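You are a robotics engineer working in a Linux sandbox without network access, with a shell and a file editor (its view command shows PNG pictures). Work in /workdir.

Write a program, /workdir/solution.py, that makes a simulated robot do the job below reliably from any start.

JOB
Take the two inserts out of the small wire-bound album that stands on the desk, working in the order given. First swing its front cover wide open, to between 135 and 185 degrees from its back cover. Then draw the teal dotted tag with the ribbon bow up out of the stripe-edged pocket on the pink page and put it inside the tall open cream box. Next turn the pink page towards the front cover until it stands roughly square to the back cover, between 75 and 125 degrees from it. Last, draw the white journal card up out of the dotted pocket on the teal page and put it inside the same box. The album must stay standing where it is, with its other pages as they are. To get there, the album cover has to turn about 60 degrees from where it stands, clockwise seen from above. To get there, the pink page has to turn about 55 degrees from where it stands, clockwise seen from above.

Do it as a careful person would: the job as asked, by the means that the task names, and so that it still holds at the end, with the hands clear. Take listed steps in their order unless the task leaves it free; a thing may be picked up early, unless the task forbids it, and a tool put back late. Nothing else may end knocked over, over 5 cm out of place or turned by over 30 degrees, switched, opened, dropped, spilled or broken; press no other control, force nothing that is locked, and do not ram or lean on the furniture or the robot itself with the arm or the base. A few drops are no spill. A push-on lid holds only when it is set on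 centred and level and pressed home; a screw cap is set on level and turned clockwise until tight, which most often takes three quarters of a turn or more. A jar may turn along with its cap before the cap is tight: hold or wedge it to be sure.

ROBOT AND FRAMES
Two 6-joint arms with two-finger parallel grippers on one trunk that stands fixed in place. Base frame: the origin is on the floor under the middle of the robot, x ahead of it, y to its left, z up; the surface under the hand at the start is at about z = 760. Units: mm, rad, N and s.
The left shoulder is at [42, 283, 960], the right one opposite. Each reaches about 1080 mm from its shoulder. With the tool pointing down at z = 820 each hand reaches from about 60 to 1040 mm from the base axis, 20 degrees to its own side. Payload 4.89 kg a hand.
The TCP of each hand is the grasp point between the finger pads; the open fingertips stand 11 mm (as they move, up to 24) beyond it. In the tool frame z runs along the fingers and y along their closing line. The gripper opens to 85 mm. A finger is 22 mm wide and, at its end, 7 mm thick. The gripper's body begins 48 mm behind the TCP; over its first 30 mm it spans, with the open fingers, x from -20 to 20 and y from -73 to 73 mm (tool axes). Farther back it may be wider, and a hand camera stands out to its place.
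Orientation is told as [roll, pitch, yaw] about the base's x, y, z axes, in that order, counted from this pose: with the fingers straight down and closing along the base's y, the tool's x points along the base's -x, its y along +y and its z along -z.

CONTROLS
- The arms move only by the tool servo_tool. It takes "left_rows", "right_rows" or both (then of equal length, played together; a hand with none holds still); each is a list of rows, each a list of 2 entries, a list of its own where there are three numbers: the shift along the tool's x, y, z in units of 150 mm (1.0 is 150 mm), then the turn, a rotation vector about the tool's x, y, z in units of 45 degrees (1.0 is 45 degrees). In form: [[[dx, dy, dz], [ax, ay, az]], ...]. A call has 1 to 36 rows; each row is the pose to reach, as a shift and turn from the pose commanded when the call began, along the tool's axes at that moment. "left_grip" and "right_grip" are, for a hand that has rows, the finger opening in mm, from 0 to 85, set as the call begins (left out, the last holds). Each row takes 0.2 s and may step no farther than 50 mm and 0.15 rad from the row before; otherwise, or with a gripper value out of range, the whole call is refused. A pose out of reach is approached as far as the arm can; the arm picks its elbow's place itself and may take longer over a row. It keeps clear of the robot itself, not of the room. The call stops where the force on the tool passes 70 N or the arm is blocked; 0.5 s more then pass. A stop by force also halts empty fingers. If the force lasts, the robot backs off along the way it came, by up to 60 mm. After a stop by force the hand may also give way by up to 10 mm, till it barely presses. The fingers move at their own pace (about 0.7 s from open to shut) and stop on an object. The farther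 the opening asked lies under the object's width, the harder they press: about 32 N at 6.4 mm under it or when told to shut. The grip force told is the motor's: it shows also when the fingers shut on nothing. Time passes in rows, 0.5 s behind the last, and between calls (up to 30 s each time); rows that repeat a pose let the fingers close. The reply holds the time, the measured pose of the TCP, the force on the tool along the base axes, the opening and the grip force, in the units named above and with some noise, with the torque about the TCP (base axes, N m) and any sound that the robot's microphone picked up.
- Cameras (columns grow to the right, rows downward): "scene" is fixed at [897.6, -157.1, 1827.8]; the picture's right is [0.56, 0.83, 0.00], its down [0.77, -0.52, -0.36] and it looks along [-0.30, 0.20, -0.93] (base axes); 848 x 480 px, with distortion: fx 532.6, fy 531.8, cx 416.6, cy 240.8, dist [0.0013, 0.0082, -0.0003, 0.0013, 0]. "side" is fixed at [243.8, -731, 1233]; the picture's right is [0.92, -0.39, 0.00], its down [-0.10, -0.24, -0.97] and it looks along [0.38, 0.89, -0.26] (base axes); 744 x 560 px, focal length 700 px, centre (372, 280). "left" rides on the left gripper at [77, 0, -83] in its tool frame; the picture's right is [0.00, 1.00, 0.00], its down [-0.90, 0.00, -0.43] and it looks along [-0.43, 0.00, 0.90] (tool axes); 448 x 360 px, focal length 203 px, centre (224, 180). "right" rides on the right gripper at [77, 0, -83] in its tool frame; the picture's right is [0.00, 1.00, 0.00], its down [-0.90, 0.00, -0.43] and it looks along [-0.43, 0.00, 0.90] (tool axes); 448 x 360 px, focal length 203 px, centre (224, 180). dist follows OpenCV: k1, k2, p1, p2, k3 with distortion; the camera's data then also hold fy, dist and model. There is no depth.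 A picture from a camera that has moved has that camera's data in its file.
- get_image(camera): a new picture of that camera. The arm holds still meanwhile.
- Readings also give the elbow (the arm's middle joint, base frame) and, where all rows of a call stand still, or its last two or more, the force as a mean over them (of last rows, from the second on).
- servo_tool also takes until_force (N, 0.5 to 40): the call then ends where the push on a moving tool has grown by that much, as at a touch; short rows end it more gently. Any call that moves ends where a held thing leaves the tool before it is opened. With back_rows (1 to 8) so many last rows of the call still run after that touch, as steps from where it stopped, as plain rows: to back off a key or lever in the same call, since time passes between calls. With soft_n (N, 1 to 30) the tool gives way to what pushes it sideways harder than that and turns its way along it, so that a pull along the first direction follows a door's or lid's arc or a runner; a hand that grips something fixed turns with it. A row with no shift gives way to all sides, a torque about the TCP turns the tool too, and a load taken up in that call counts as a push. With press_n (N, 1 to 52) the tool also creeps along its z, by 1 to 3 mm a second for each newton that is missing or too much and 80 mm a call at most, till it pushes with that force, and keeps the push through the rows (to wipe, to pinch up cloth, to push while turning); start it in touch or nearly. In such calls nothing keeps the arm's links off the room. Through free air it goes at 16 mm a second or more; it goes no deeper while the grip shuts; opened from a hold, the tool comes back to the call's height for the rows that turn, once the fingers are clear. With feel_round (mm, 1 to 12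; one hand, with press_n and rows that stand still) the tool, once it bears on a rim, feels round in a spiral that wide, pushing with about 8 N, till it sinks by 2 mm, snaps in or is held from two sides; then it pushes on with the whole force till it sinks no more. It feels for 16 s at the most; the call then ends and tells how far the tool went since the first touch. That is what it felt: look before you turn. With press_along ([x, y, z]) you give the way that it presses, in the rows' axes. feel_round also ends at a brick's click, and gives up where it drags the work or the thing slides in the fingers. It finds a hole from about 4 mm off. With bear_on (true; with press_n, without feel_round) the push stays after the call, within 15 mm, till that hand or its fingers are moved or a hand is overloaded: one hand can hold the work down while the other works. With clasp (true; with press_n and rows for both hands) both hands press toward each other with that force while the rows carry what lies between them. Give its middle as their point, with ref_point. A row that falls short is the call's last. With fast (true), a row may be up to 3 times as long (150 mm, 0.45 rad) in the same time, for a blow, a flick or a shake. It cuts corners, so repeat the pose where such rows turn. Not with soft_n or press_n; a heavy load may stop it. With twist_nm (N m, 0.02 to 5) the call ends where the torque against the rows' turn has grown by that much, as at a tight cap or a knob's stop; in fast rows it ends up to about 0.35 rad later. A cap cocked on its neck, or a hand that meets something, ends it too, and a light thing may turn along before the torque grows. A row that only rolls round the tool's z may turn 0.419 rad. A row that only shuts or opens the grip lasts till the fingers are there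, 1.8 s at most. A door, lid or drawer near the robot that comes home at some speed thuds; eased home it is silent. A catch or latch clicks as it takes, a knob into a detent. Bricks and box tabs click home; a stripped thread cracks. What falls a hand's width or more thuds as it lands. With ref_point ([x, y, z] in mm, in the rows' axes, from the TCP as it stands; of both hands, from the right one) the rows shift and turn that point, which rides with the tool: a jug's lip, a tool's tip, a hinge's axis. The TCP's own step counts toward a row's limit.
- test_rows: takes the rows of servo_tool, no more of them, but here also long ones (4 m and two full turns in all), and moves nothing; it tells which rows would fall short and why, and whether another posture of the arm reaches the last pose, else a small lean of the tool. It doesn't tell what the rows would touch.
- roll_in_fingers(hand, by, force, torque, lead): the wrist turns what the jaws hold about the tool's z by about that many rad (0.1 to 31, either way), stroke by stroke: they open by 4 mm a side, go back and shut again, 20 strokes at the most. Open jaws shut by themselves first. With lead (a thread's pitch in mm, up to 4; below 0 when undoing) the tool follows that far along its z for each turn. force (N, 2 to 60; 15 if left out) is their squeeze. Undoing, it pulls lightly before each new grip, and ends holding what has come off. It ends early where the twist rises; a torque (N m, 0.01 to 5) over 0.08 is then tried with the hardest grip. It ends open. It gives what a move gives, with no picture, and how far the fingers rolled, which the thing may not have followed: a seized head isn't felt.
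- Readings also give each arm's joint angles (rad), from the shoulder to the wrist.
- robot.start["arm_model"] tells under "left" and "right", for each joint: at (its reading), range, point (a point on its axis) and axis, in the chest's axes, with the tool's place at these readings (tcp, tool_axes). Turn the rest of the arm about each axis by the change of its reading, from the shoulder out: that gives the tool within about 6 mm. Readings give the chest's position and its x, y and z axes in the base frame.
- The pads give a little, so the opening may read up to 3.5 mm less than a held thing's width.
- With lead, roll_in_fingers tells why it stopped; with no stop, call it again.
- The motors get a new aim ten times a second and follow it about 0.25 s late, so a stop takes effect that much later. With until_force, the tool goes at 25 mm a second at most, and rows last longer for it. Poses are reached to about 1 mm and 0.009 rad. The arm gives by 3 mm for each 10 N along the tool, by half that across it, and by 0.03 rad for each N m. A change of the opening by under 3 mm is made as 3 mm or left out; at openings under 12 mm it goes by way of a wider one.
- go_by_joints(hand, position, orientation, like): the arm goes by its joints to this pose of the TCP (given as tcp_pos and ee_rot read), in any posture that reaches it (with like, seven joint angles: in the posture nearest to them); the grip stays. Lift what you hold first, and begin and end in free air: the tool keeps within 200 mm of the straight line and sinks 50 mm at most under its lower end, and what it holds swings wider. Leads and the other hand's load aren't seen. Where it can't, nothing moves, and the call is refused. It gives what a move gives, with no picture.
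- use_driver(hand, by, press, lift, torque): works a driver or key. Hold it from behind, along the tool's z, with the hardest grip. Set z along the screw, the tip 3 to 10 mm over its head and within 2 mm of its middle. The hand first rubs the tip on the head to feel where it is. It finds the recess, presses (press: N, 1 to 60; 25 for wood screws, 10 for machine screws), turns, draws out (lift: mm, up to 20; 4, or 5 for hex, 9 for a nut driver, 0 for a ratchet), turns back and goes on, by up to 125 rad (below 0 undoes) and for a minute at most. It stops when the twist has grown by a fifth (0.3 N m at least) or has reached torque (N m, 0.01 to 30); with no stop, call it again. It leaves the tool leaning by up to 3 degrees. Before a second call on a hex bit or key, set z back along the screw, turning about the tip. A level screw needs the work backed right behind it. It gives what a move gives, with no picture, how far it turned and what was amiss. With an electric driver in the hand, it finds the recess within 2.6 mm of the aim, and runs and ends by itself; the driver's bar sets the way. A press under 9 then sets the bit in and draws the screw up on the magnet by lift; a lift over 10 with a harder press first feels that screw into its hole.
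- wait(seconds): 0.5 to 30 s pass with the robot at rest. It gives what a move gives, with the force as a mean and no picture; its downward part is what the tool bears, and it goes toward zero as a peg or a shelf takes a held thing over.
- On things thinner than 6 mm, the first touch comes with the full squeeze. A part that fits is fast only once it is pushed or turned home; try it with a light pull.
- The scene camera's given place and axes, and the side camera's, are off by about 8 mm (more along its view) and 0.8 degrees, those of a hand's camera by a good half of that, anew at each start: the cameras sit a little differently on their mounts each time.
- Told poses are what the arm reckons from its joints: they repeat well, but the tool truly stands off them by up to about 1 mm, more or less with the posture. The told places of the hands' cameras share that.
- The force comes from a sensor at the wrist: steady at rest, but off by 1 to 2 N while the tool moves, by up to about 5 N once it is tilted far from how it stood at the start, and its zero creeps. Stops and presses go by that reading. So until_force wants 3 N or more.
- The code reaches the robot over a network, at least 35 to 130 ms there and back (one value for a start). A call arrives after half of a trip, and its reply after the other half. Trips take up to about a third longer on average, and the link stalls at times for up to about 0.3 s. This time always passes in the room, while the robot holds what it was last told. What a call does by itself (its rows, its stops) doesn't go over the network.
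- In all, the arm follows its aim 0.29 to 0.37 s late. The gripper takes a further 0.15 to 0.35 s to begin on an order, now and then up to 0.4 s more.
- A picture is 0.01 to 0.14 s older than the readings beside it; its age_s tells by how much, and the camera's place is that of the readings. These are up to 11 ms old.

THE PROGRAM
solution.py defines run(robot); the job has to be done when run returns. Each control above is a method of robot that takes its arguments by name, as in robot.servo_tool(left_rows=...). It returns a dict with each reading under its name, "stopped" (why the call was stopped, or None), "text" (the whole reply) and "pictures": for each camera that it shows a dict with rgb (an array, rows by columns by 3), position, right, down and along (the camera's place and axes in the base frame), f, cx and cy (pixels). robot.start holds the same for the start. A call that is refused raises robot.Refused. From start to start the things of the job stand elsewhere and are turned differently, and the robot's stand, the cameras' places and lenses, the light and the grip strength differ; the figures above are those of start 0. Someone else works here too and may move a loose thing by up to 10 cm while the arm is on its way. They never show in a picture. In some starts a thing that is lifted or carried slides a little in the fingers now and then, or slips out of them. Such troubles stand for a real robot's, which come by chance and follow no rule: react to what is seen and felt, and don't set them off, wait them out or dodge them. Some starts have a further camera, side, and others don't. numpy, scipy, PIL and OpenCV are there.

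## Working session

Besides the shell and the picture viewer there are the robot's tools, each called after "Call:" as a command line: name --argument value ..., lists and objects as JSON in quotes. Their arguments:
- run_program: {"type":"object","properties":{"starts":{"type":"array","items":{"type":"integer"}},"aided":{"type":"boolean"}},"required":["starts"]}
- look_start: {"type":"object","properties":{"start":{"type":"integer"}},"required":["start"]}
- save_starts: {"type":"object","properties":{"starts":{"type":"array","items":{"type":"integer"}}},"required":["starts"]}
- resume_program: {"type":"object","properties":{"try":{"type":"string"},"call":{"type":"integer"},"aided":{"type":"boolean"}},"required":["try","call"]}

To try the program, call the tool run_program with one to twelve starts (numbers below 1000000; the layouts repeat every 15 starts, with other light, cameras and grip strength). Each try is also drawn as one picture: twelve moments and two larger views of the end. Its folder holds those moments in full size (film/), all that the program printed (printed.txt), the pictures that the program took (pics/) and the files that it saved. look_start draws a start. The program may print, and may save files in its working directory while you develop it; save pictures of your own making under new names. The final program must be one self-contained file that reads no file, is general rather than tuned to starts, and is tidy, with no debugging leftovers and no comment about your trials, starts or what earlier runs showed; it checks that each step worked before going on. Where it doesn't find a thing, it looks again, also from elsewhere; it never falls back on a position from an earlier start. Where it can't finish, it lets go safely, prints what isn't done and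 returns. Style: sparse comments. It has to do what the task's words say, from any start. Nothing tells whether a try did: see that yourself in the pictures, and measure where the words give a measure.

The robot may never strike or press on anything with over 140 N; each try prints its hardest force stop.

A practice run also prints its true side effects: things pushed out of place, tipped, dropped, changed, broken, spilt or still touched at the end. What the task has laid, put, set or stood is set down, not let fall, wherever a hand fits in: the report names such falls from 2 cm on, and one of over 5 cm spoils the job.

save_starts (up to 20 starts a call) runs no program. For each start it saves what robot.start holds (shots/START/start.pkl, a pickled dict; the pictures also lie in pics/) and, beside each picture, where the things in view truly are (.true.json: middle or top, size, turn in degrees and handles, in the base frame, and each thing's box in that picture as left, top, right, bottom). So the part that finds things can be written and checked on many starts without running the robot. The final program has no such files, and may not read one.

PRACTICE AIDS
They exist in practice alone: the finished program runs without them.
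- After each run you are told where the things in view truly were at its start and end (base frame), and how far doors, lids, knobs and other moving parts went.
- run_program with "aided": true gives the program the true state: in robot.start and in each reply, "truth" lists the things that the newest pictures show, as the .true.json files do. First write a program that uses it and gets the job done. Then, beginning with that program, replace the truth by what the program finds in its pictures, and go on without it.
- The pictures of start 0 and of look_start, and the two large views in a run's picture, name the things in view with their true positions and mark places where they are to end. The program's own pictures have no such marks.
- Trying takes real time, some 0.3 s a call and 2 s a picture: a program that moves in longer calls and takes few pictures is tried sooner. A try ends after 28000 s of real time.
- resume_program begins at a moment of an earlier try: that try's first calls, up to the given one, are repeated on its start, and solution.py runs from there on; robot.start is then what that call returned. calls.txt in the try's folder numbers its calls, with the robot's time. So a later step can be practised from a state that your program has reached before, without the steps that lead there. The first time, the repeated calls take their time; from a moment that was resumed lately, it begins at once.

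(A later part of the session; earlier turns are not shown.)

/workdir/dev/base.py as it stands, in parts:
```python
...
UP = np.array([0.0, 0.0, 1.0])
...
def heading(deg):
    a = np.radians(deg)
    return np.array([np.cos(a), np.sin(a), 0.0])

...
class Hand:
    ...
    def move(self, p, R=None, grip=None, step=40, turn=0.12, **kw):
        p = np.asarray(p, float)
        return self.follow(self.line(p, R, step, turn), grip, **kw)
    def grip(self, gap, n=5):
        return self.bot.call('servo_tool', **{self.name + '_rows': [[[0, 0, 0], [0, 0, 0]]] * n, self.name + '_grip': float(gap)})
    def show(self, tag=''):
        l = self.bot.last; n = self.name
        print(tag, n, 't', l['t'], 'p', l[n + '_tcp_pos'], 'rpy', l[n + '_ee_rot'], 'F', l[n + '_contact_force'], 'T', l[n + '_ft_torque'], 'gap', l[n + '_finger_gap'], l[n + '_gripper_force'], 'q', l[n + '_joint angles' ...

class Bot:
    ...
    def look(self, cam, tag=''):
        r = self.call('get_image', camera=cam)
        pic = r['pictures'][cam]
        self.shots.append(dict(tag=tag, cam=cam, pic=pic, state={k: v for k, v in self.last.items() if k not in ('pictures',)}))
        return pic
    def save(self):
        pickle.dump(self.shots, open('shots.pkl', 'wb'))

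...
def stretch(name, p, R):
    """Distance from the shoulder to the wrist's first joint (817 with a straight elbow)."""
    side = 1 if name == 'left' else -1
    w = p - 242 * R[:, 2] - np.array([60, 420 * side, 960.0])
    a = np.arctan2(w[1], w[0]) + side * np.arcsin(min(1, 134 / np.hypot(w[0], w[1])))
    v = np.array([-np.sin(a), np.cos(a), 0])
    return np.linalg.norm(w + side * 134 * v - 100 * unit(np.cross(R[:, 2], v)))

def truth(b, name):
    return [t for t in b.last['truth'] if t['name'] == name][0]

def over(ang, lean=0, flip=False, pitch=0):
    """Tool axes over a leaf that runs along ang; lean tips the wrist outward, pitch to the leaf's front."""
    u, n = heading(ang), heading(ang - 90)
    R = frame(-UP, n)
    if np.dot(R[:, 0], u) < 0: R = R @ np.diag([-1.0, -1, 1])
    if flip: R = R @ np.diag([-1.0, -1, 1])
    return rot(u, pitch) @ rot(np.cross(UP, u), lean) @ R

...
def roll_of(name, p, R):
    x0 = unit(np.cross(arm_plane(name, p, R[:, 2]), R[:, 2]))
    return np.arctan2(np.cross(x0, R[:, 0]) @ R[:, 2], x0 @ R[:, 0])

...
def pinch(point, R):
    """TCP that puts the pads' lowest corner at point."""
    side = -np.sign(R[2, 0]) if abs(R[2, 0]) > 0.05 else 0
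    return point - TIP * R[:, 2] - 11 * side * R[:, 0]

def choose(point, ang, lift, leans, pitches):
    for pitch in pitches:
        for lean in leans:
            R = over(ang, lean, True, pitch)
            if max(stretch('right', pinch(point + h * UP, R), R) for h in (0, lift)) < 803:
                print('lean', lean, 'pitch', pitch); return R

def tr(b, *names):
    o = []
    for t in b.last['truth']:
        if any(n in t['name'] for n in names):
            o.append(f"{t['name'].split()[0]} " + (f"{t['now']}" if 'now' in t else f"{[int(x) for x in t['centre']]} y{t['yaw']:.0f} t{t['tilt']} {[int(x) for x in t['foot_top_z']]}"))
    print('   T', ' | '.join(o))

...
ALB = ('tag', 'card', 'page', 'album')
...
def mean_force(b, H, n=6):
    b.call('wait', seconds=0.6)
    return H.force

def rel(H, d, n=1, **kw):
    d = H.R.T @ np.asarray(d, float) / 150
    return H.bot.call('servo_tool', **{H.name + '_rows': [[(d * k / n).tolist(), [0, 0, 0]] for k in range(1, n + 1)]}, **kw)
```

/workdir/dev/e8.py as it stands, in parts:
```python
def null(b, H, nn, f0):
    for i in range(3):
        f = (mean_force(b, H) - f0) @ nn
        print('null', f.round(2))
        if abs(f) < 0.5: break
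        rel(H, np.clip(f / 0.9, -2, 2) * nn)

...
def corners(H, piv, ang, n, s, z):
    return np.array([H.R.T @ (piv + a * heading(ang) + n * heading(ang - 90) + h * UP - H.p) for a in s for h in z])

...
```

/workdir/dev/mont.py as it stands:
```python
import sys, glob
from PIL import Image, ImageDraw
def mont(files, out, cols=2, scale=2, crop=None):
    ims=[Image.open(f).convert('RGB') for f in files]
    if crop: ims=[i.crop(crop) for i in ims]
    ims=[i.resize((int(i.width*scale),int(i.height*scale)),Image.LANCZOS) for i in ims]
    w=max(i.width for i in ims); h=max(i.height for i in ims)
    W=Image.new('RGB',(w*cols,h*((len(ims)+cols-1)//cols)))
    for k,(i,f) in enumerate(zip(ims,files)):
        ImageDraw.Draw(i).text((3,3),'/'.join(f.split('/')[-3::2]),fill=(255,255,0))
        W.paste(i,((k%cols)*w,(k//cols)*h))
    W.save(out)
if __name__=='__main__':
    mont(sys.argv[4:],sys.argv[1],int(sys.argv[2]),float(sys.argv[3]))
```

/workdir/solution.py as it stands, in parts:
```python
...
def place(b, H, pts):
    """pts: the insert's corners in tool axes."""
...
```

Call:
resume_program --try "010_start0" --call 22 --aided true

```text
start 0: the program ran to its end; ended at 94 s after 35 calls; force stops 0; side effects: album is still touched; album gold is still touched; album teal is still touched; picture: runs/011_start0/film.png
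truly, at the start (base frame, mm): album cover middle [826.0, 135.0, 822.0], turned to 100.0 degrees (shut 0.0, open 194.0); dotted tag middle [890.0, 81.0, 840.0], turned -125.0 degrees; photo box middle [521.0, -136.0, 848.0], turned 136.0 degrees; pink page middle [875.0, 56.0, 820.0], turned to 45.0 degrees (shut 0.0, open 186.0); journal card middle [937.0, 1.0, 848.0], turned -86.0 degrees
truly, at the end (base frame, mm): album cover middle [863.0, 209.0, 822.0], turned to 148.6 degrees (shut 0.0, open 194.0); dotted tag middle [520.0, -142.0, 835.0], turned 45.0 degrees; photo box middle [521.0, -136.0, 848.0], turned 136.0 degrees; pink page middle [836.0, 119.0, 820.0], turned to 93.5 degrees (shut 0.0, open 186.0); journal card middle [937.0, 1.0, 848.0], turned -86.0 degrees; scrapbook album middle [944.0, 38.0, 822.0], turned -90.0 degrees; gold dotted page middle [945.0, 34.0, 826.0], turned to 3.0 degrees (shut 0.0, open 178.0); teal page middle [936.0, 32.0, 823.0], turned to 6.8 degrees (shut 0.0, open 182.0); scrapbook layout middle [1055.0, -85.0, 913.0], turned -90.0 degrees; purple drawer middle [1221.0, 173.0, 908.0], slid to 0.0 (shut 0.0, open 240.0); lamp button middle [926.0, 393.0, 789.0], slid to -0.0 (shut 0.0, open 4.0); twine drawer middle [1221.0, 11.0, 908.0], slid to 0.0 (shut 0.0, open 240.0); white drawer middle [1221.0, 173.0, 808.0], slid to 0.0 (shut 0.0, open 240.0); yellow drawer middle [1221.0, 173.0, 1009.0], slid to 0.0 (shut 0.0, open 240.0); tickets drawer middle [1221.0, 11.0, 808.0], slid to 0.0 (shut 0.0, open 240.0); clips drawer middle [1221.0, 11.0, 1009.0], slid to -0.0 (shut 0.0, open 240.0)
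truly, parts that move: album cover turns from 0 (shut) to 194 (open) degrees: 100 at the start, 100 to 148.6 on the way, 148.6 at the end; pink page turns from 0 (shut) to 186 (open) degrees: 45 at the start, 45 to 93.5 on the way, 93.5 at the end; teal page turns from 0 (shut) to 182 (open) degrees: 6.8 at the start, 6.8 to 6.8 on the way, 6.8 at the end; gold dotted page turns from 0 (shut) to 178 (open) degrees: 3.2 at the start, 3 to 3.2 on the way, 3 at the end; lamp button slides from 0 (shut) to 4 (open) mm: -0 at the start, -0 to -0 on the way, -0 at the end; yellow drawer slides from 0 (shut) to 240 (open) mm: 0 at the start, 0 to 0 on the way, 0 at the end; purple drawer slides from 0 (shut) to 240 (open) mm: 0 at the start, 0 to 0 on the way, 0 at the end; blue drawer slides from 0 (shut) to 240 (open) mm: 0 at the start, 0 to 0 on the way, 0 at the end
null 1.04
null -0.13
5 [-0.2 -0.2 -1. ] 3.6
15 [ 0.5 -0.2 -0.7] 3.6
40 [-0.3 -0.5 -1. ] 3.6
70 [ 0.2  0.  -1.1] 3.6
100 [ 0.3 -0.8 -1. ] 3.6
125 [ 0.2  0.1 -1.3] 3.6
   T album 148.6 | dotted [887, 81, 965] y-125 t1 [901, 1030] | pink 47.2 | journal [937, 1, 848] y-86 t0 [806, 890] | scrapbook [944, 38, 822] y-90 t0 [760, 885] | gold 3.0 | teal 6.8
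   T album 148.6 | dotted [521, -143, 1047] y45 t40 [975, 1119] | photo [521, -136, 848] y136 t0 [760, 936] | pink 47.2 | journal [937, 1, 848] y-86 t0 [806, 890] | scrapbook [944, 38, 822] y-90 t0 [760, 885] | gold 3.0 | teal 6.8
low r t 73.9 p [501.0, -157.5, 918.6] F [-0.2, 0.2, 0.3] gap 3.6 26.9 
floor r t 76.5 p [500.8, -157.9, 907.7] F [-0.5, 0.0, 0.6] gap 3.6 27.3 stop
foot 764.5010225277728
   T album 148.6 | dotted [520, -141, 836] y45 t40 [764, 908] | photo [521, -136, 848] y136 t0 [760, 936] | pink 47.2 | journal [937, 1, 848] y-86 t0 [806, 890] | scrapbook [944, 38, 822] y-90 t0 [760, 885] | gold 3.0 | teal 6.8
   T album 148.6 | dotted [520, -142, 835] y45 t42 [764, 907] | photo [521, -136, 848] y136 t0 [760, 936] | pink 47.2 | journal [937, 1, 848] y-86 t0 [806, 890] | scrapbook [944, 38, 822] y-90 t0 [760, 885] | gold 3.0 | teal 6.8
   T album 148.6 | dotted [520, -142, 835] y45 t42 [764, 907] | photo [521, -136, 848] y136 t0 [760, 936] | pink 47.2 | journal [937, 1, 848] y-86 t0 [806, 890] | scrapbook [944, 38, 822] y-90 t0 [760, 885] | gold 3.0 | teal 6.8
REACH 816.5469106191324
REACH 812.3047860757015
   T album 148.6 | dotted [520, -142, 835] y45 t42 [764, 907] | pink 93.5 | journal [937, 1, 848] y-86 t0 [806, 890] | scrapbook [944, 38, 822] y-90 t0 [760, 885] | gold 3.0 | teal 6.8
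```

View /workdir/runs/011_start0/film.png

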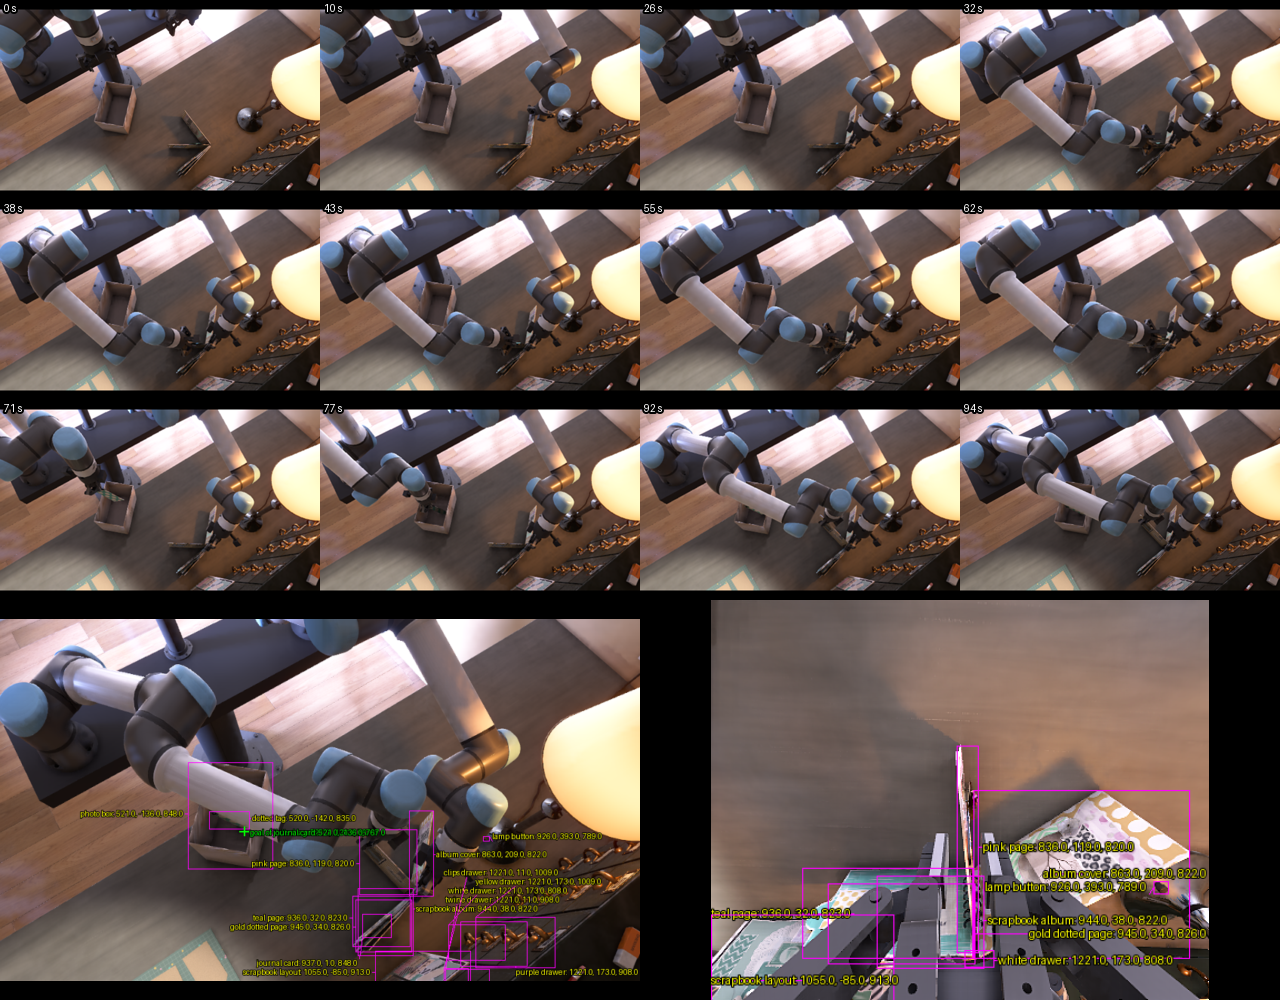

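```bash
cd /workdir; ls runs/011_start0/pics/*.png; python3 dev/mont.py pics/m.png 3 1.3 $(ls runs/011_start0/pics/*_right.png | tail -7)
```

```text
runs/011_start0/pics/028_right.png
runs/011_start0/pics/029_right.png
runs/011_start0/pics/051_right.png
runs/011_start0/pics/055_right.png
runs/011_start0/pics/059_right.png
runs/011_start0/pics/061_right.png
runs/011_start0/pics/063_right.png
runs/011_start0/pics/071_right.png
```

View /workdir/pics/m.png

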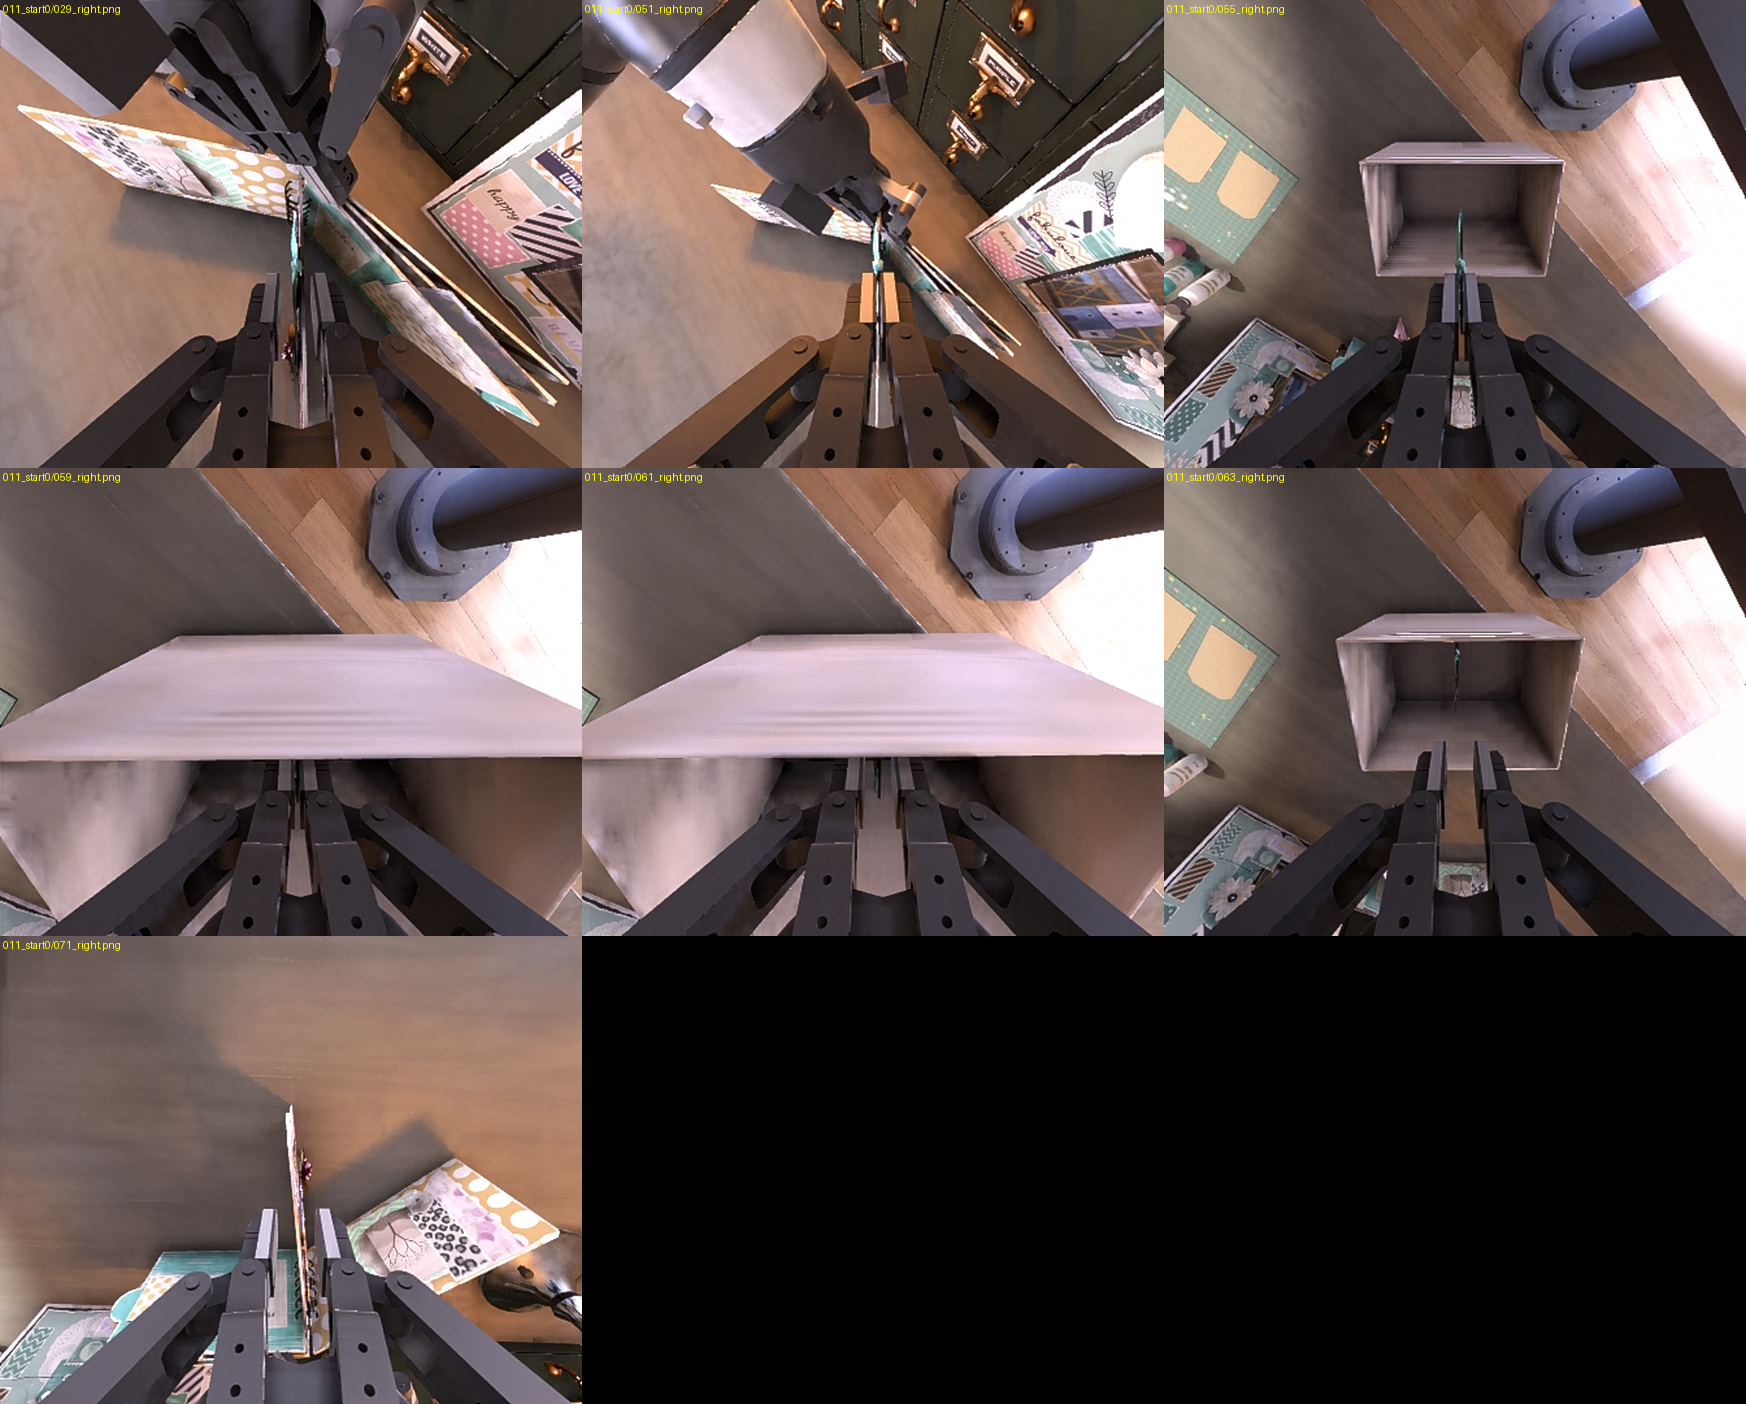

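```bash
cd /workdir; tail -5 runs/011_start0/calls.txt; wc -l runs/011_start0/calls.txt; sed '/^def run/,$d' dev/e8.py > dev/b2.py; cat > dev/e9.py <<'E'
def run(robot):
    b = Bot(robot)
    L, H = b.left, b.right
    b.look('right')
    piv = np.array(truth(b, 'album cover')['pivot']); piv[2] = 0
    print(truth(b, 'journal card'), piv)
    ang = 273.4; u, nn = heading(ang), heading(ang - 90)
    pt = piv + 158 * u - 0.5 * nn + 886 * UP
    R = choose(pt, ang, 70, (30, 35, 40), (0, 5, 10, 15, 20))
    p = pinch(pt, R)
    H.move(H.p + 50 * UP, grip=12)
    H.move(p + 100 * UP, R); b.look('right', 'high')
    H.move(p + 25 * UP, R); b.look('right', 'above'); print(H.p - p)
    H.move(p + 8 * UP, R, step=8); b.look('right', 'near')
    H.move(p - 4 * UP, R, step=1, until_force=3); print('touch', H.p - p); H.show(); b.look('right', 'touch'); tr(b, *ALB)
    rel(H, 1.0 * UP); print(H.p - p)
    f0 = mean_force(b, H)
    H.grip(0); H.show('shut'); b.look('right', 'shut'); null(b, H, nn, f0); tr(b, *ALB)
    pts = corners(H, piv, ang, -0.5, (90, 168), (806, 890))
    p, R = H.p, H.R
    for h in (5, 15, 40, 70):
        H.move(p + h * UP, R, step=4); print(h, (mean_force(b, H) - f0).round(1), H.gap)
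    b.look('right', 'up'); tr(b, *ALB)
    b.save()
E
cat dev/base.py dev/b2.py dev/e9.py > solution.py
```

```text
53 86.2 s servo_tool
54 91.7 s servo_tool
55 92.8 s servo_tool
56 94.0 s servo_tool
57 94.1 s get_image
57 runs/011_start0/calls.txt
```

Call:
resume_program --try "011_start0" --call 57 --aided true

```text
start 0: the program ran to its end; ended at 126 s after 26 calls; force stops 0; side effects: album was pushed out of place; album teal was changed; album teal is still touched; journal card is still touched; picture: runs/012_start0/film.png
truly, at the start (base frame, mm): album cover middle [826.0, 135.0, 822.0], turned to 100.0 degrees (shut 0.0, open 194.0); dotted tag middle [890.0, 81.0, 840.0], turned -125.0 degrees; photo box middle [521.0, -136.0, 848.0], turned 136.0 degrees; pink page middle [875.0, 56.0, 820.0], turned to 45.0 degrees (shut 0.0, open 186.0); journal card middle [937.0, 1.0, 848.0], turned -86.0 degrees
truly, at the end (base frame, mm): album cover middle [832.0, 143.0, 813.0], turned to 160.0 degrees (shut 0.0, open 194.0); dotted tag middle [520.0, -142.0, 835.0], turned 45.0 degrees; photo box middle [521.0, -136.0, 848.0], turned 136.0 degrees; pink page middle [835.0, 126.0, 819.0], turned to 154.1 degrees (shut 0.0, open 186.0); journal card middle [928.0, -15.0, 908.0], turned -91.0 degrees; scrapbook album middle [977.0, 17.0, 834.0], turned -58.0 degrees; teal page middle [920.0, -1.0, 864.0], turned to 42.0 degrees (shut 0.0, open 182.0); gold dotted page middle [984.0, 18.0, 835.0], turned to -0.0 degrees (shut 0.0, open 178.0); scrapbook layout middle [1055.0, -85.0, 913.0], turned -90.0 degrees; clips drawer middle [1221.0, 11.0, 1009.0], slid to -0.0 (shut 0.0, open 240.0); purple drawer middle [1221.0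, 173.0, 908.0], slid to 0.0 (shut 0.0, open 240.0); lamp button middle [926.0, 393.0, 789.0], slid to -0.0 (shut 0.0, open 4.0); twine drawer middle [1221.0, 11.0, 908.0], slid to 0.0 (shut 0.0, open 240.0); white drawer middle [1221.0, 173.0, 808.0], slid to 0.0 (shut 0.0, open 240.0); yellow drawer middle [1221.0, 173.0, 1009.0], slid to 0.0 (shut 0.0, open 240.0); tickets drawer middle [1221.0, 11.0, 808.0], slid to 0.0 (shut 0.0, open 240.0)
truly, parts that move: album cover turns from 0 (shut) to 194 (open) degrees: 100 at the start, 100 to 180.4 on the way, 160 at the end; pink page turns from 0 (shut) to 186 (open) degrees: 45 at the start, 45 to 174.5 on the way, 154.1 at the end; teal page turns from 0 (shut) to 182 (open) degrees: 6.8 at the start, 6.8 to 42 on the way, 42 at the end; gold dotted page turns from 0 (shut) to 178 (open) degrees: 3 at the start, -0 to 7.2 on the way, -0 at the end; purple drawer slides from 0 (shut) to 240 (open) mm: 0 at the start, 0 to 0 on the way, 0 at the end; lamp button slides from 0 (shut) to 4 (open) mm: -0 at the start, -0 to -0 on the way, -0 at the end; twine drawer slides from 0 (shut) to 240 (open) mm: 0 at the start, 0 to 0 on the way, 0 at the end; white drawer slides from 0 (shut) to 240 (open) mm: 0 at the start, 0 to 0 on the way, 0 at the end
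{'name': 'journal card', 'centre': [937.0, 1.0, 848.0], 'size': [78.0, 1.0, 84.0], 'yaw': -86.0, 'tilt': 0, 'foot_top_z': [806.0, 890.0]} [927. 129.   0.]
lean 35 pitch 10
REACH 826.6679698763701
[-0.4039966  -0.68402953 24.72889109]
touch [-3.99659926e-03 -1.84029530e-01 -4.17110891e+00]
 r t 105.4 p [932.7, -33.6, 907.0] F [-0.4, 0.8, 0.3] gap 11.9 0.0 
   T album 148.5 | dotted [520, -142, 835] y45 t42 [764, 907] | pink 93.5 | journal [937, 1, 848] y-86 t0 [806, 890] | scrapbook [944, 38, 822] y-90 t0 [760, 885] | teal 6.8 | gold 3.0
[-3.99659926e-03 -1.84029530e-01 -4.17110891e+00]
shut r t 109.8 p [932.6, -33.7, 907.7] F [0.4, 1.0, 0.6] gap 2.9 26.6 
null -0.89
null -0.03
   T album 148.5 | dotted [520, -142, 835] y45 t42 [764, 907] | pink 93.5 | journal [935, 1, 848] y-87 t0 [806, 890] | scrapbook [944, 38, 822] y-90 t0 [760, 885] | teal 7.8 | gold 3.0
5 [-0.2  0.8 -5.7] 3.2
15 [-1.   1.4 -5.5] 3.6
40 [-0.2  1.  -1.5] 4.3
70 [-0.5  1.8 -3.1] 4.0
   T album 160.0 | dotted [520, -142, 835] y45 t42 [764, 907] | pink 154.1 | journal [928, -15, 908] y-91 t26 [855, 960] | scrapbook [977, 17, 834] y-58 t32 [741, 928] | teal 42.0 | gold -0.0
```

```bash
cd /workdir; python3 dev/mont.py pics/m.png 3 1.4 $(ls runs/012_start0/pics/*_right.png | tail -6)
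```

```text
(no output)
```

View /workdir/pics/m.png

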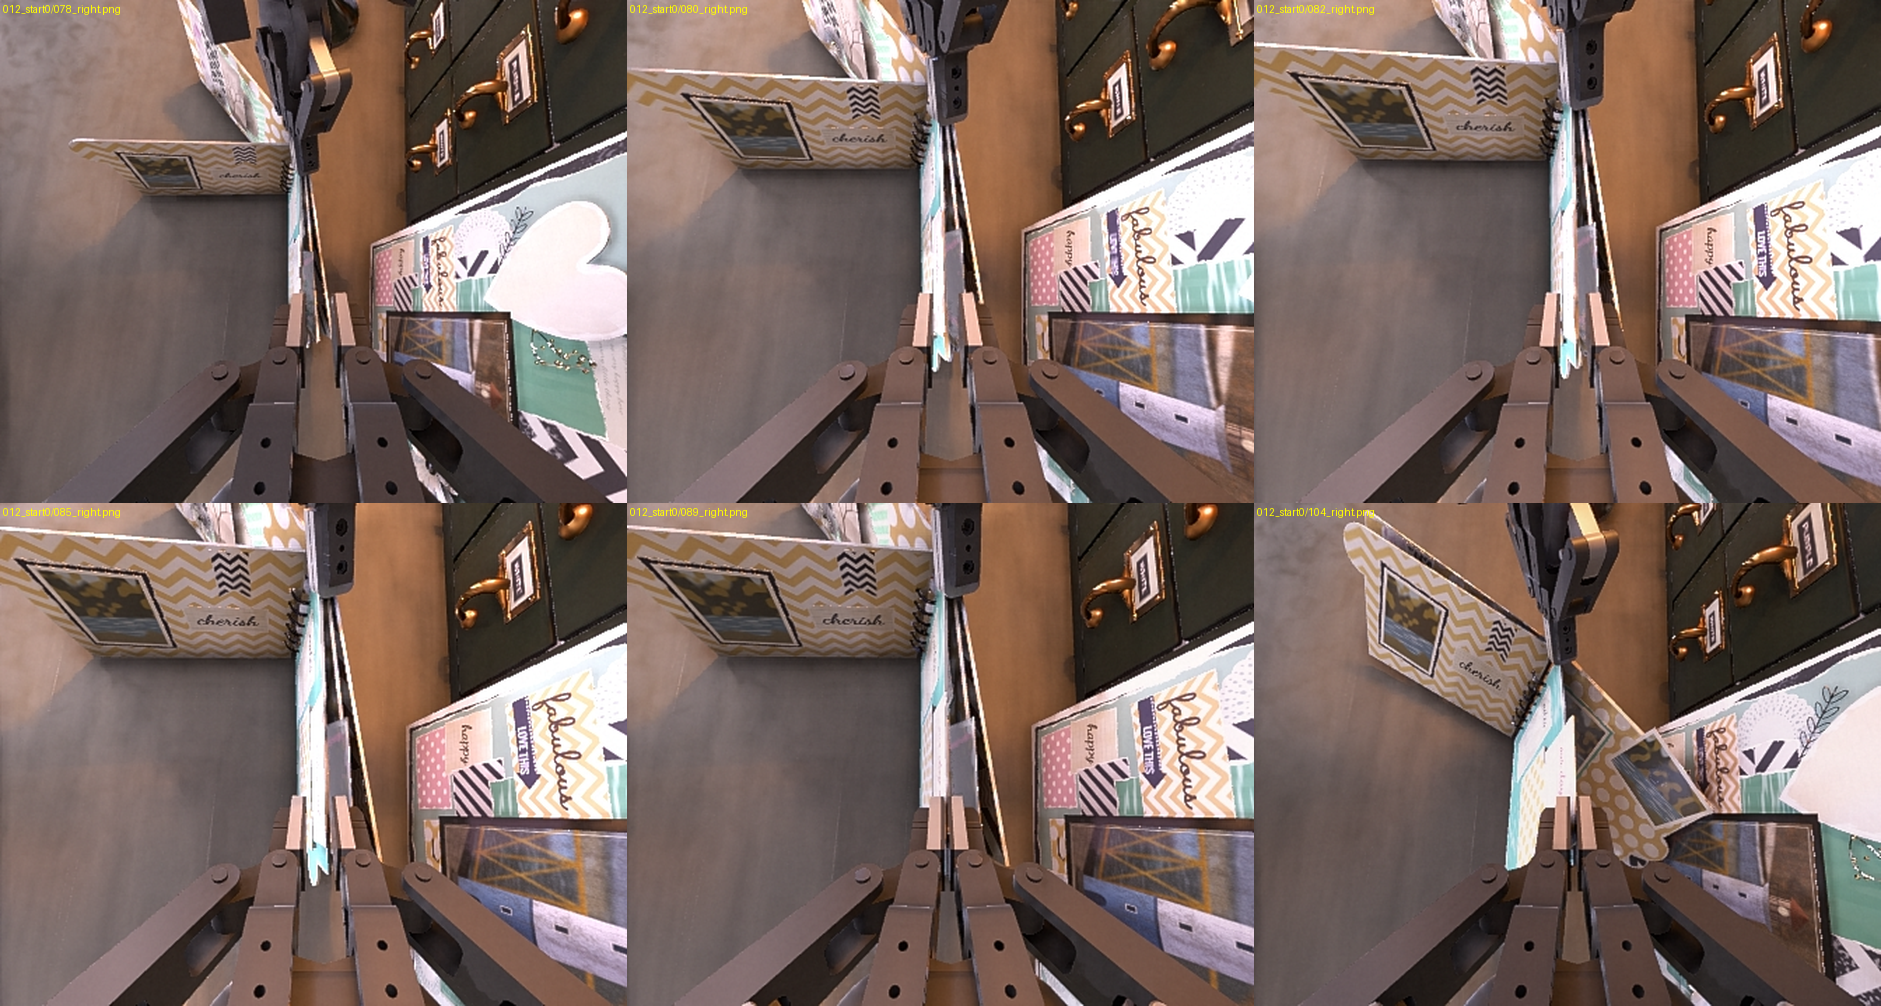

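```bash
cd /workdir; sed -n 57,72p runs/012_start0/calls.txt; cat > dev/e10.py <<'E'
def run(robot):
    b = Bot(robot)
    L, H = b.left, b.right
    piv = np.array([927., 129, 0])
    ang = 273.4; u, nn = heading(ang), heading(ang - 90)
    pt = piv + 158 * u - 0.5 * nn + 886 * UP
    R = choose(pt, ang, 70, (30, 35, 40), (0, 5, 10, 15, 20))
    p = pinch(pt, R)
    for h in (5, 4, 3, 2, 1, 0, -1, -2, 0.5):
        H.move(p + h * UP, R, step=2); z = 886 + (H.p - p)[2]
        f0 = mean_force(b, H)
        H.grip(0); f = mean_force(b, H) - f0
        print(h, z.round(1), 'gap', H.gap, b.last['right_gripper_force'], f.round(1))
        if h != 0.5: H.grip(12)
    b.look('right', 'shut'); null(b, H, nn, f0); tr(b, *ALB)
    pts = corners(H, piv, ang, -0.5, (90, 168), (806, 890))
    p, R = H.p, H.R
    for h in (3, 8, 15, 40, 70):
        H.move(p + h * UP, R, step=3); f = mean_force(b, H) - f0; print(h, f.round(1), H.gap)
        if f[2] < -4: break
    b.look('right', 'up'); tr(b, *ALB)
    if f[2] > -4: place(b, H, pts)
    b.save()
E
cat dev/base.py dev/b2.py dev/e10.py > solution.py
```

```text
57 94.1 s get_image
58 94.2 s get_image
59 95.4 s servo_tool
60 99.1 s servo_tool
61 99.2 s get_image
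62 100.4 s servo_tool
63 100.5 s get_image
64 101.9 s servo_tool
65 102.0 s get_image
66 105.4 s servo_tool
67 105.5 s get_image
68 106.5 s servo_tool
69 107.7 s wait
70 109.8 s servo_tool
71 109.9 s get_image
72 111.2 s wait
```

Call:
resume_program --try "012_start0" --call 65 --aided true

```text
start 0: the program ran to its end; ended at 207 s after 72 calls; force stops 0; side effects: album is still touched; album gold is still touched; album teal is still touched; picture: runs/013_start0/film.png
truly, at the start (base frame, mm): album cover middle [826.0, 135.0, 822.0], turned to 100.0 degrees (shut 0.0, open 194.0); dotted tag middle [890.0, 81.0, 840.0], turned -125.0 degrees; photo box middle [521.0, -136.0, 848.0], turned 136.0 degrees; pink page middle [875.0, 56.0, 820.0], turned to 45.0 degrees (shut 0.0, open 186.0); journal card middle [937.0, 1.0, 848.0], turned -86.0 degrees
truly, at the end (base frame, mm): album cover middle [862.0, 208.0, 822.0], turned to 150.1 degrees (shut 0.0, open 194.0); dotted tag middle [525.0, -146.0, 835.0], turned 33.0 degrees; photo box middle [521.0, -136.0, 848.0], turned 136.0 degrees; pink page middle [835.0, 119.0, 820.0], turned to 95.0 degrees (shut 0.0, open 186.0); journal card middle [536.0, -112.0, 806.0], turned 46.0 degrees; scrapbook album middle [945.0, 37.0, 822.0], turned -88.0 degrees; gold dotted page middle [947.0, 33.0, 826.0], turned to 2.8 degrees (shut 0.0, open 178.0); teal page middle [943.0, 31.0, 823.0], turned to 3.3 degrees (shut 0.0, open 182.0); scrapbook layout middle [1055.0, -85.0, 913.0], turned -90.0 degrees; purple drawer middle [1221.0, 173.0, 908.0], slid to 0.0 (shut 0.0, open 240.0); lamp button middle [926.0, 393.0, 789.0], slid to -0.0 (shut 0.0, open 4.0); twine drawer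 middle [1221.0, 11.0, 908.0], slid to 0.0 (shut 0.0, open 240.0); white drawer middle [1221.0, 173.0, 808.0], slid to 0.0 (shut 0.0, open 240.0); yellow drawer middle [1221.0, 173.0, 1009.0], slid to 0.0 (shut 0.0, open 240.0); tickets drawer middle [1221.0, 11.0, 808.0], slid to 0.0 (shut 0.0, open 240.0); clips drawer middle [1221.0, 11.0, 1009.0], slid to -0.0 (shut 0.0, open 240.0)
truly, parts that move: album cover turns from 0 (shut) to 194 (open) degrees: 100 at the start, 100 to 150.1 on the way, 150.1 at the end; pink page turns from 0 (shut) to 186 (open) degrees: 45 at the start, 45 to 95 on the way, 95 at the end; gold dotted page turns from 0 (shut) to 178 (open) degrees: 3 at the start, 2.8 to 3.1 on the way, 2.8 at the end; teal page turns from 0 (shut) to 182 (open) degrees: 6.8 at the start, 3.3 to 8.2 on the way, 3.3 at the end; purple drawer slides from 0 (shut) to 240 (open) mm: 0 at the start, 0 to 0 on the way, 0 at the end; lamp button slides from 0 (shut) to 4 (open) mm: -0 at the start, -0 to -0 on the way, -0 at the end; twine drawer slides from 0 (shut) to 240 (open) mm: 0 at the start, 0 to 0 on the way, 0 at the end; white drawer slides from 0 (shut) to 240 (open) mm: 0 at the start, 0 to 0 on the way, 0 at the end
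lean 35 pitch 10
5 891.0 gap 0.0 24.8 [0. 0. 0.]
4 889.7 gap 0.0 25.4 [-0.1 -0.2  1.2]
3 888.4 gap 1.1 25.1 [0.4 0.3 0.8]
2 887.8 gap 1.4 24.8 [-0.1 -0.1  0.1]
1 886.3 gap 1.4 25.3 [0.1 0.1 0. ]
0 886.2 gap 1.4 24.9 [0.3 0.4 0.6]
-1 884.6 gap 2.2 25.1 [-0.1  1.2  2.1]
-2 884.1 gap 2.9 26.5 [0.5 0.5 0.1]
0.5 886.1 gap 1.4 25.3 [ 0.8 -0.1  0.3]
null -0.79
null 0.59
null -0.72
   T album 148.6 | dotted [520, -142, 835] y45 t42 [764, 907] | pink 93.5 | journal [936, 0, 849] y-86 t1 [807, 891] | scrapbook [944, 38, 822] y-90 t0 [760, 885] | teal 6.9 | gold 3.0
3 [ 0.4 -0.2 -2.4] 1.4
8 [ 0.   0.5 -2.8] 1.4
15 [-0.3  0.4 -2.6] 1.4
40 [-0.2 -0.5 -0.6] 1.4
70 [-0.2 -0.3  0.1] 1.4
   T album 150.1 | dotted [520, -142, 835] y45 t42 [764, 907] | pink 95.0 | journal [939, -1, 917] y-86 t6 [874, 961] | scrapbook [945, 37, 822] y-88 t0 [760, 885] | gold 2.8 | teal 3.5
REACH 841.9146165766795
   T album 150.1 | dotted [520, -142, 835] y45 t42 [764, 907] | photo [521, -136, 848] y136 t0 [760, 936] | pink 95.0 | journal [516, -132, 1031] y46 t37 [974, 1088] | scrapbook [945, 37, 822] y-88 t0 [760, 885] | gold 2.8 | teal 3.3
low r t 200.5 p [510.0, -136.9, 911.5] F [-3.9, -3.1, 22.9] gap 1.1 24.7 
floor r t 201.7 p [510.2, -137.2, 911.9] F [-0.9, -0.1, 4.0] gap 1.1 24.2 stop
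foot 784.59683268256
   T album 150.1 | dotted [521, -142, 835] y45 t42 [764, 907] | photo [521, -136, 848] y136 t0 [760, 936] | pink 95.0 | journal [517, -132, 841] y46 t37 [784, 898] | scrapbook [945, 37, 822] y-88 t0 [760, 885] | gold 2.8 | teal 3.3
   T album 150.1 | dotted [525, -146, 835] y33 t42 [764, 906] | photo [521, -136, 848] y136 t0 [760, 936] | pink 95.0 | journal [536, -112, 806] y46 t0 [764, 848] | scrapbook [945, 37, 822] y-88 t0 [760, 885] | gold 2.8 | teal 3.3
   T album 150.1 | dotted [525, -146, 835] y33 t42 [764, 906] | photo [521, -136, 848] y136 t0 [760, 936] | pink 95.0 | journal [536, -112, 806] y46 t0 [764, 848] | scrapbook [945, 37, 822] y-88 t0 [760, 885] | gold 2.8 | teal 3.3
```

```bash
cd /workdir; cat > dev/t3.py <<'E'
import sys; sys.path.insert(0,'/workdir/dev')
from base import *
for piv in [(878,80),(878,130),(878,180),(928,80),(928,130),(928,180),(978,130),(978,180)]:
    piv=np.array([*piv,0.]); ang=273.4
    pt=piv+160*heading(ang)+886*UP
    row=[]
    for lean in (20,30,40,50,55,60,70,80):
        for pitch in np.arange(0,40,0.5):
            R=over(ang,lean,True,pitch)
            if max(stretch('right',pinch(pt+h*UP,R),R) for h in (0,55))<810: break
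        row.append(f'{lean}:{pitch}({roll_of("right",pinch(pt,R),R):.1f})')
    print(piv[:2],*row)
print('left')
for piv in [(878,80),(878,130),(878,180),(928,80),(928,130),(928,180),(978,130),(978,180)]:
    piv=np.array([*piv,0.]); ang=273.4
    pt=piv+98*heading(ang)+886*UP
    row=[]
    for lean in (-20,-30,-40,-50,-60,-70):
        for pitch in np.arange(0,40,0.5):
            R=over(ang,lean,False,pitch)
            if max(stretch('left',pinch(pt+h*UP,R),R) for h in (0,55))<810: break
        row.append(f'{lean}:{pitch}({roll_of("left",pinch(pt,R),R):.1f})')
    print(piv[:2],*row)
E
python3 dev/t3.py; python3 -c "
import pickle
d=pickle.load(open('shots/10/start.pkl','rb'))
import pprint; pprint.pprint(d['arm_model']['right'],width=200)"
```

```text
[878.  80.] 20:0.0(1.7) 30:0.0(1.6) 40:0.0(1.6) 50:0.0(1.5) 55:0.0(1.5) 60:0.0(1.4) 70:0.0(1.3) 80:0.0(1.0)
[878. 130.] 20:0.5(1.7) 30:0.0(1.7) 40:0.0(1.6) 50:0.0(1.6) 55:0.0(1.6) 60:0.0(1.5) 70:0.0(1.4) 80:0.0(1.2)
[878. 180.] 20:4.5(1.8) 30:0.5(1.7) 40:0.0(1.7) 50:0.0(1.7) 55:0.0(1.7) 60:0.0(1.6) 70:0.0(1.6) 80:0.0(1.5)
[928.  80.] 20:7.5(1.7) 30:4.5(1.6) 40:2.0(1.6) 50:0.0(1.5) 55:0.0(1.5) 60:0.0(1.4) 70:0.0(1.3) 80:0.0(1.0)
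[928. 130.] 20:11.0(1.7) 30:8.0(1.7) 40:5.0(1.6) 50:2.0(1.6) 55:0.5(1.6) 60:0.0(1.5) 70:0.0(1.4) 80:0.0(1.2)
[928. 180.] 20:15.0(1.8) 30:12.0(1.7) 40:8.5(1.7) 50:5.5(1.7) 55:4.0(1.7) 60:2.5(1.6) 70:0.0(1.6) 80:0.0(1.5)
[978. 130.] 20:22.0(1.7) 30:20.0(1.7) 40:18.5(1.6) 50:17.5(1.6) 55:18.0(1.6) 60:18.5(1.5) 70:22.5(1.4) 80:39.5(1.2)
[978. 180.] 20:27.0(1.8) 30:24.5(1.7) 40:23.0(1.7) 50:23.0(1.7) 55:23.5(1.6) 60:25.0(1.6) 70:39.5(1.6) 80:39.5(1.5)
left
[878.  80.] -20:1.5(-1.9) -30:0.0(-1.9) -40:0.0(-1.9) -50:0.0(-1.9) -60:0.0(-1.9) -70:0.0(-1.9)
[878. 130.] -20:0.0(-1.9) -30:0.0(-1.8) -40:0.0(-1.8) -50:0.0(-1.8) -60:0.0(-1.8) -70:0.0(-1.8)
[878. 180.] -20:0.0(-1.8) -30:0.0(-1.8) -40:0.0(-1.7) -50:0.0(-1.7) -60:0.0(-1.6) -70:0.0(-1.6)
[928.  80.] -20:12.5(-1.9) -30:7.5(-1.9) -40:2.5(-1.9) -50:0.0(-1.9) -60:0.0(-1.9) -70:0.0(-1.9)
[928. 130.] -20:8.0(-1.8) -30:3.5(-1.8) -40:0.0(-1.8) -50:0.0(-1.8) -60:0.0(-1.8) -70:0.0(-1.8)
[928. 180.] -20:4.5(-1.8) -30:0.5(-1.7) -40:0.0(-1.7) -50:0.0(-1.7) -60:0.0(-1.6) -70:0.0(-1.6)
[978. 130.] -20:19.5(-1.8) -30:16.0(-1.8) -40:12.5(-1.8) -50:9.0(-1.8) -60:6.0(-1.8) -70:3.5(-1.8)
[978. 180.] -20:15.5(-1.8) -30:12.0(-1.7) -40:9.0(-1.7) -50:6.0(-1.7) -60:2.5(-1.6) -70:0.0(-1.6)
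{'at': [0.14434, -0.00908, 0.0, 1.38701, 1.37706, 1.57097, 0.14434],
 'axis': [[0.0, 0.0, 1.0], [-0.1439, 0.9896, 0.0], [0.0, 0.0, 0.0], [-0.1439, 0.9896, 0.0], [0.1439, -0.9896, 0.0], [-0.9896, -0.1439, 0.0008], [-0.0008, -0.0002, -1.0]],
 'point': [[60.0, -420.0, 0.0], [40.1, -283.4, 0.0], [40.1, -283.4, 0.0], [55.1, -413.6, 425.0], [435.9, -358.3, 500.2], [417.6, -232.6, 500.2], [516.5, -218.2, 400.1]],
 'range': [[-2.96706, 2.96706], [-1.65806, 1.95477], [0.0, 0.0], [0.03491, 2.86234], [-1.15192, 4.76475], [-2.96706, 2.96706], [-3.05433, 3.05433]],
 'slides': [False, False, False, False, False, False, False],
 'tcp': [516.4, -218.3, 258.0],
 'tool_axes': [[-1.0, -0.0001, 0.0008], [-0.0001, 1.0, -0.0002], [-0.0008, -0.0002, -1.0]]}
```

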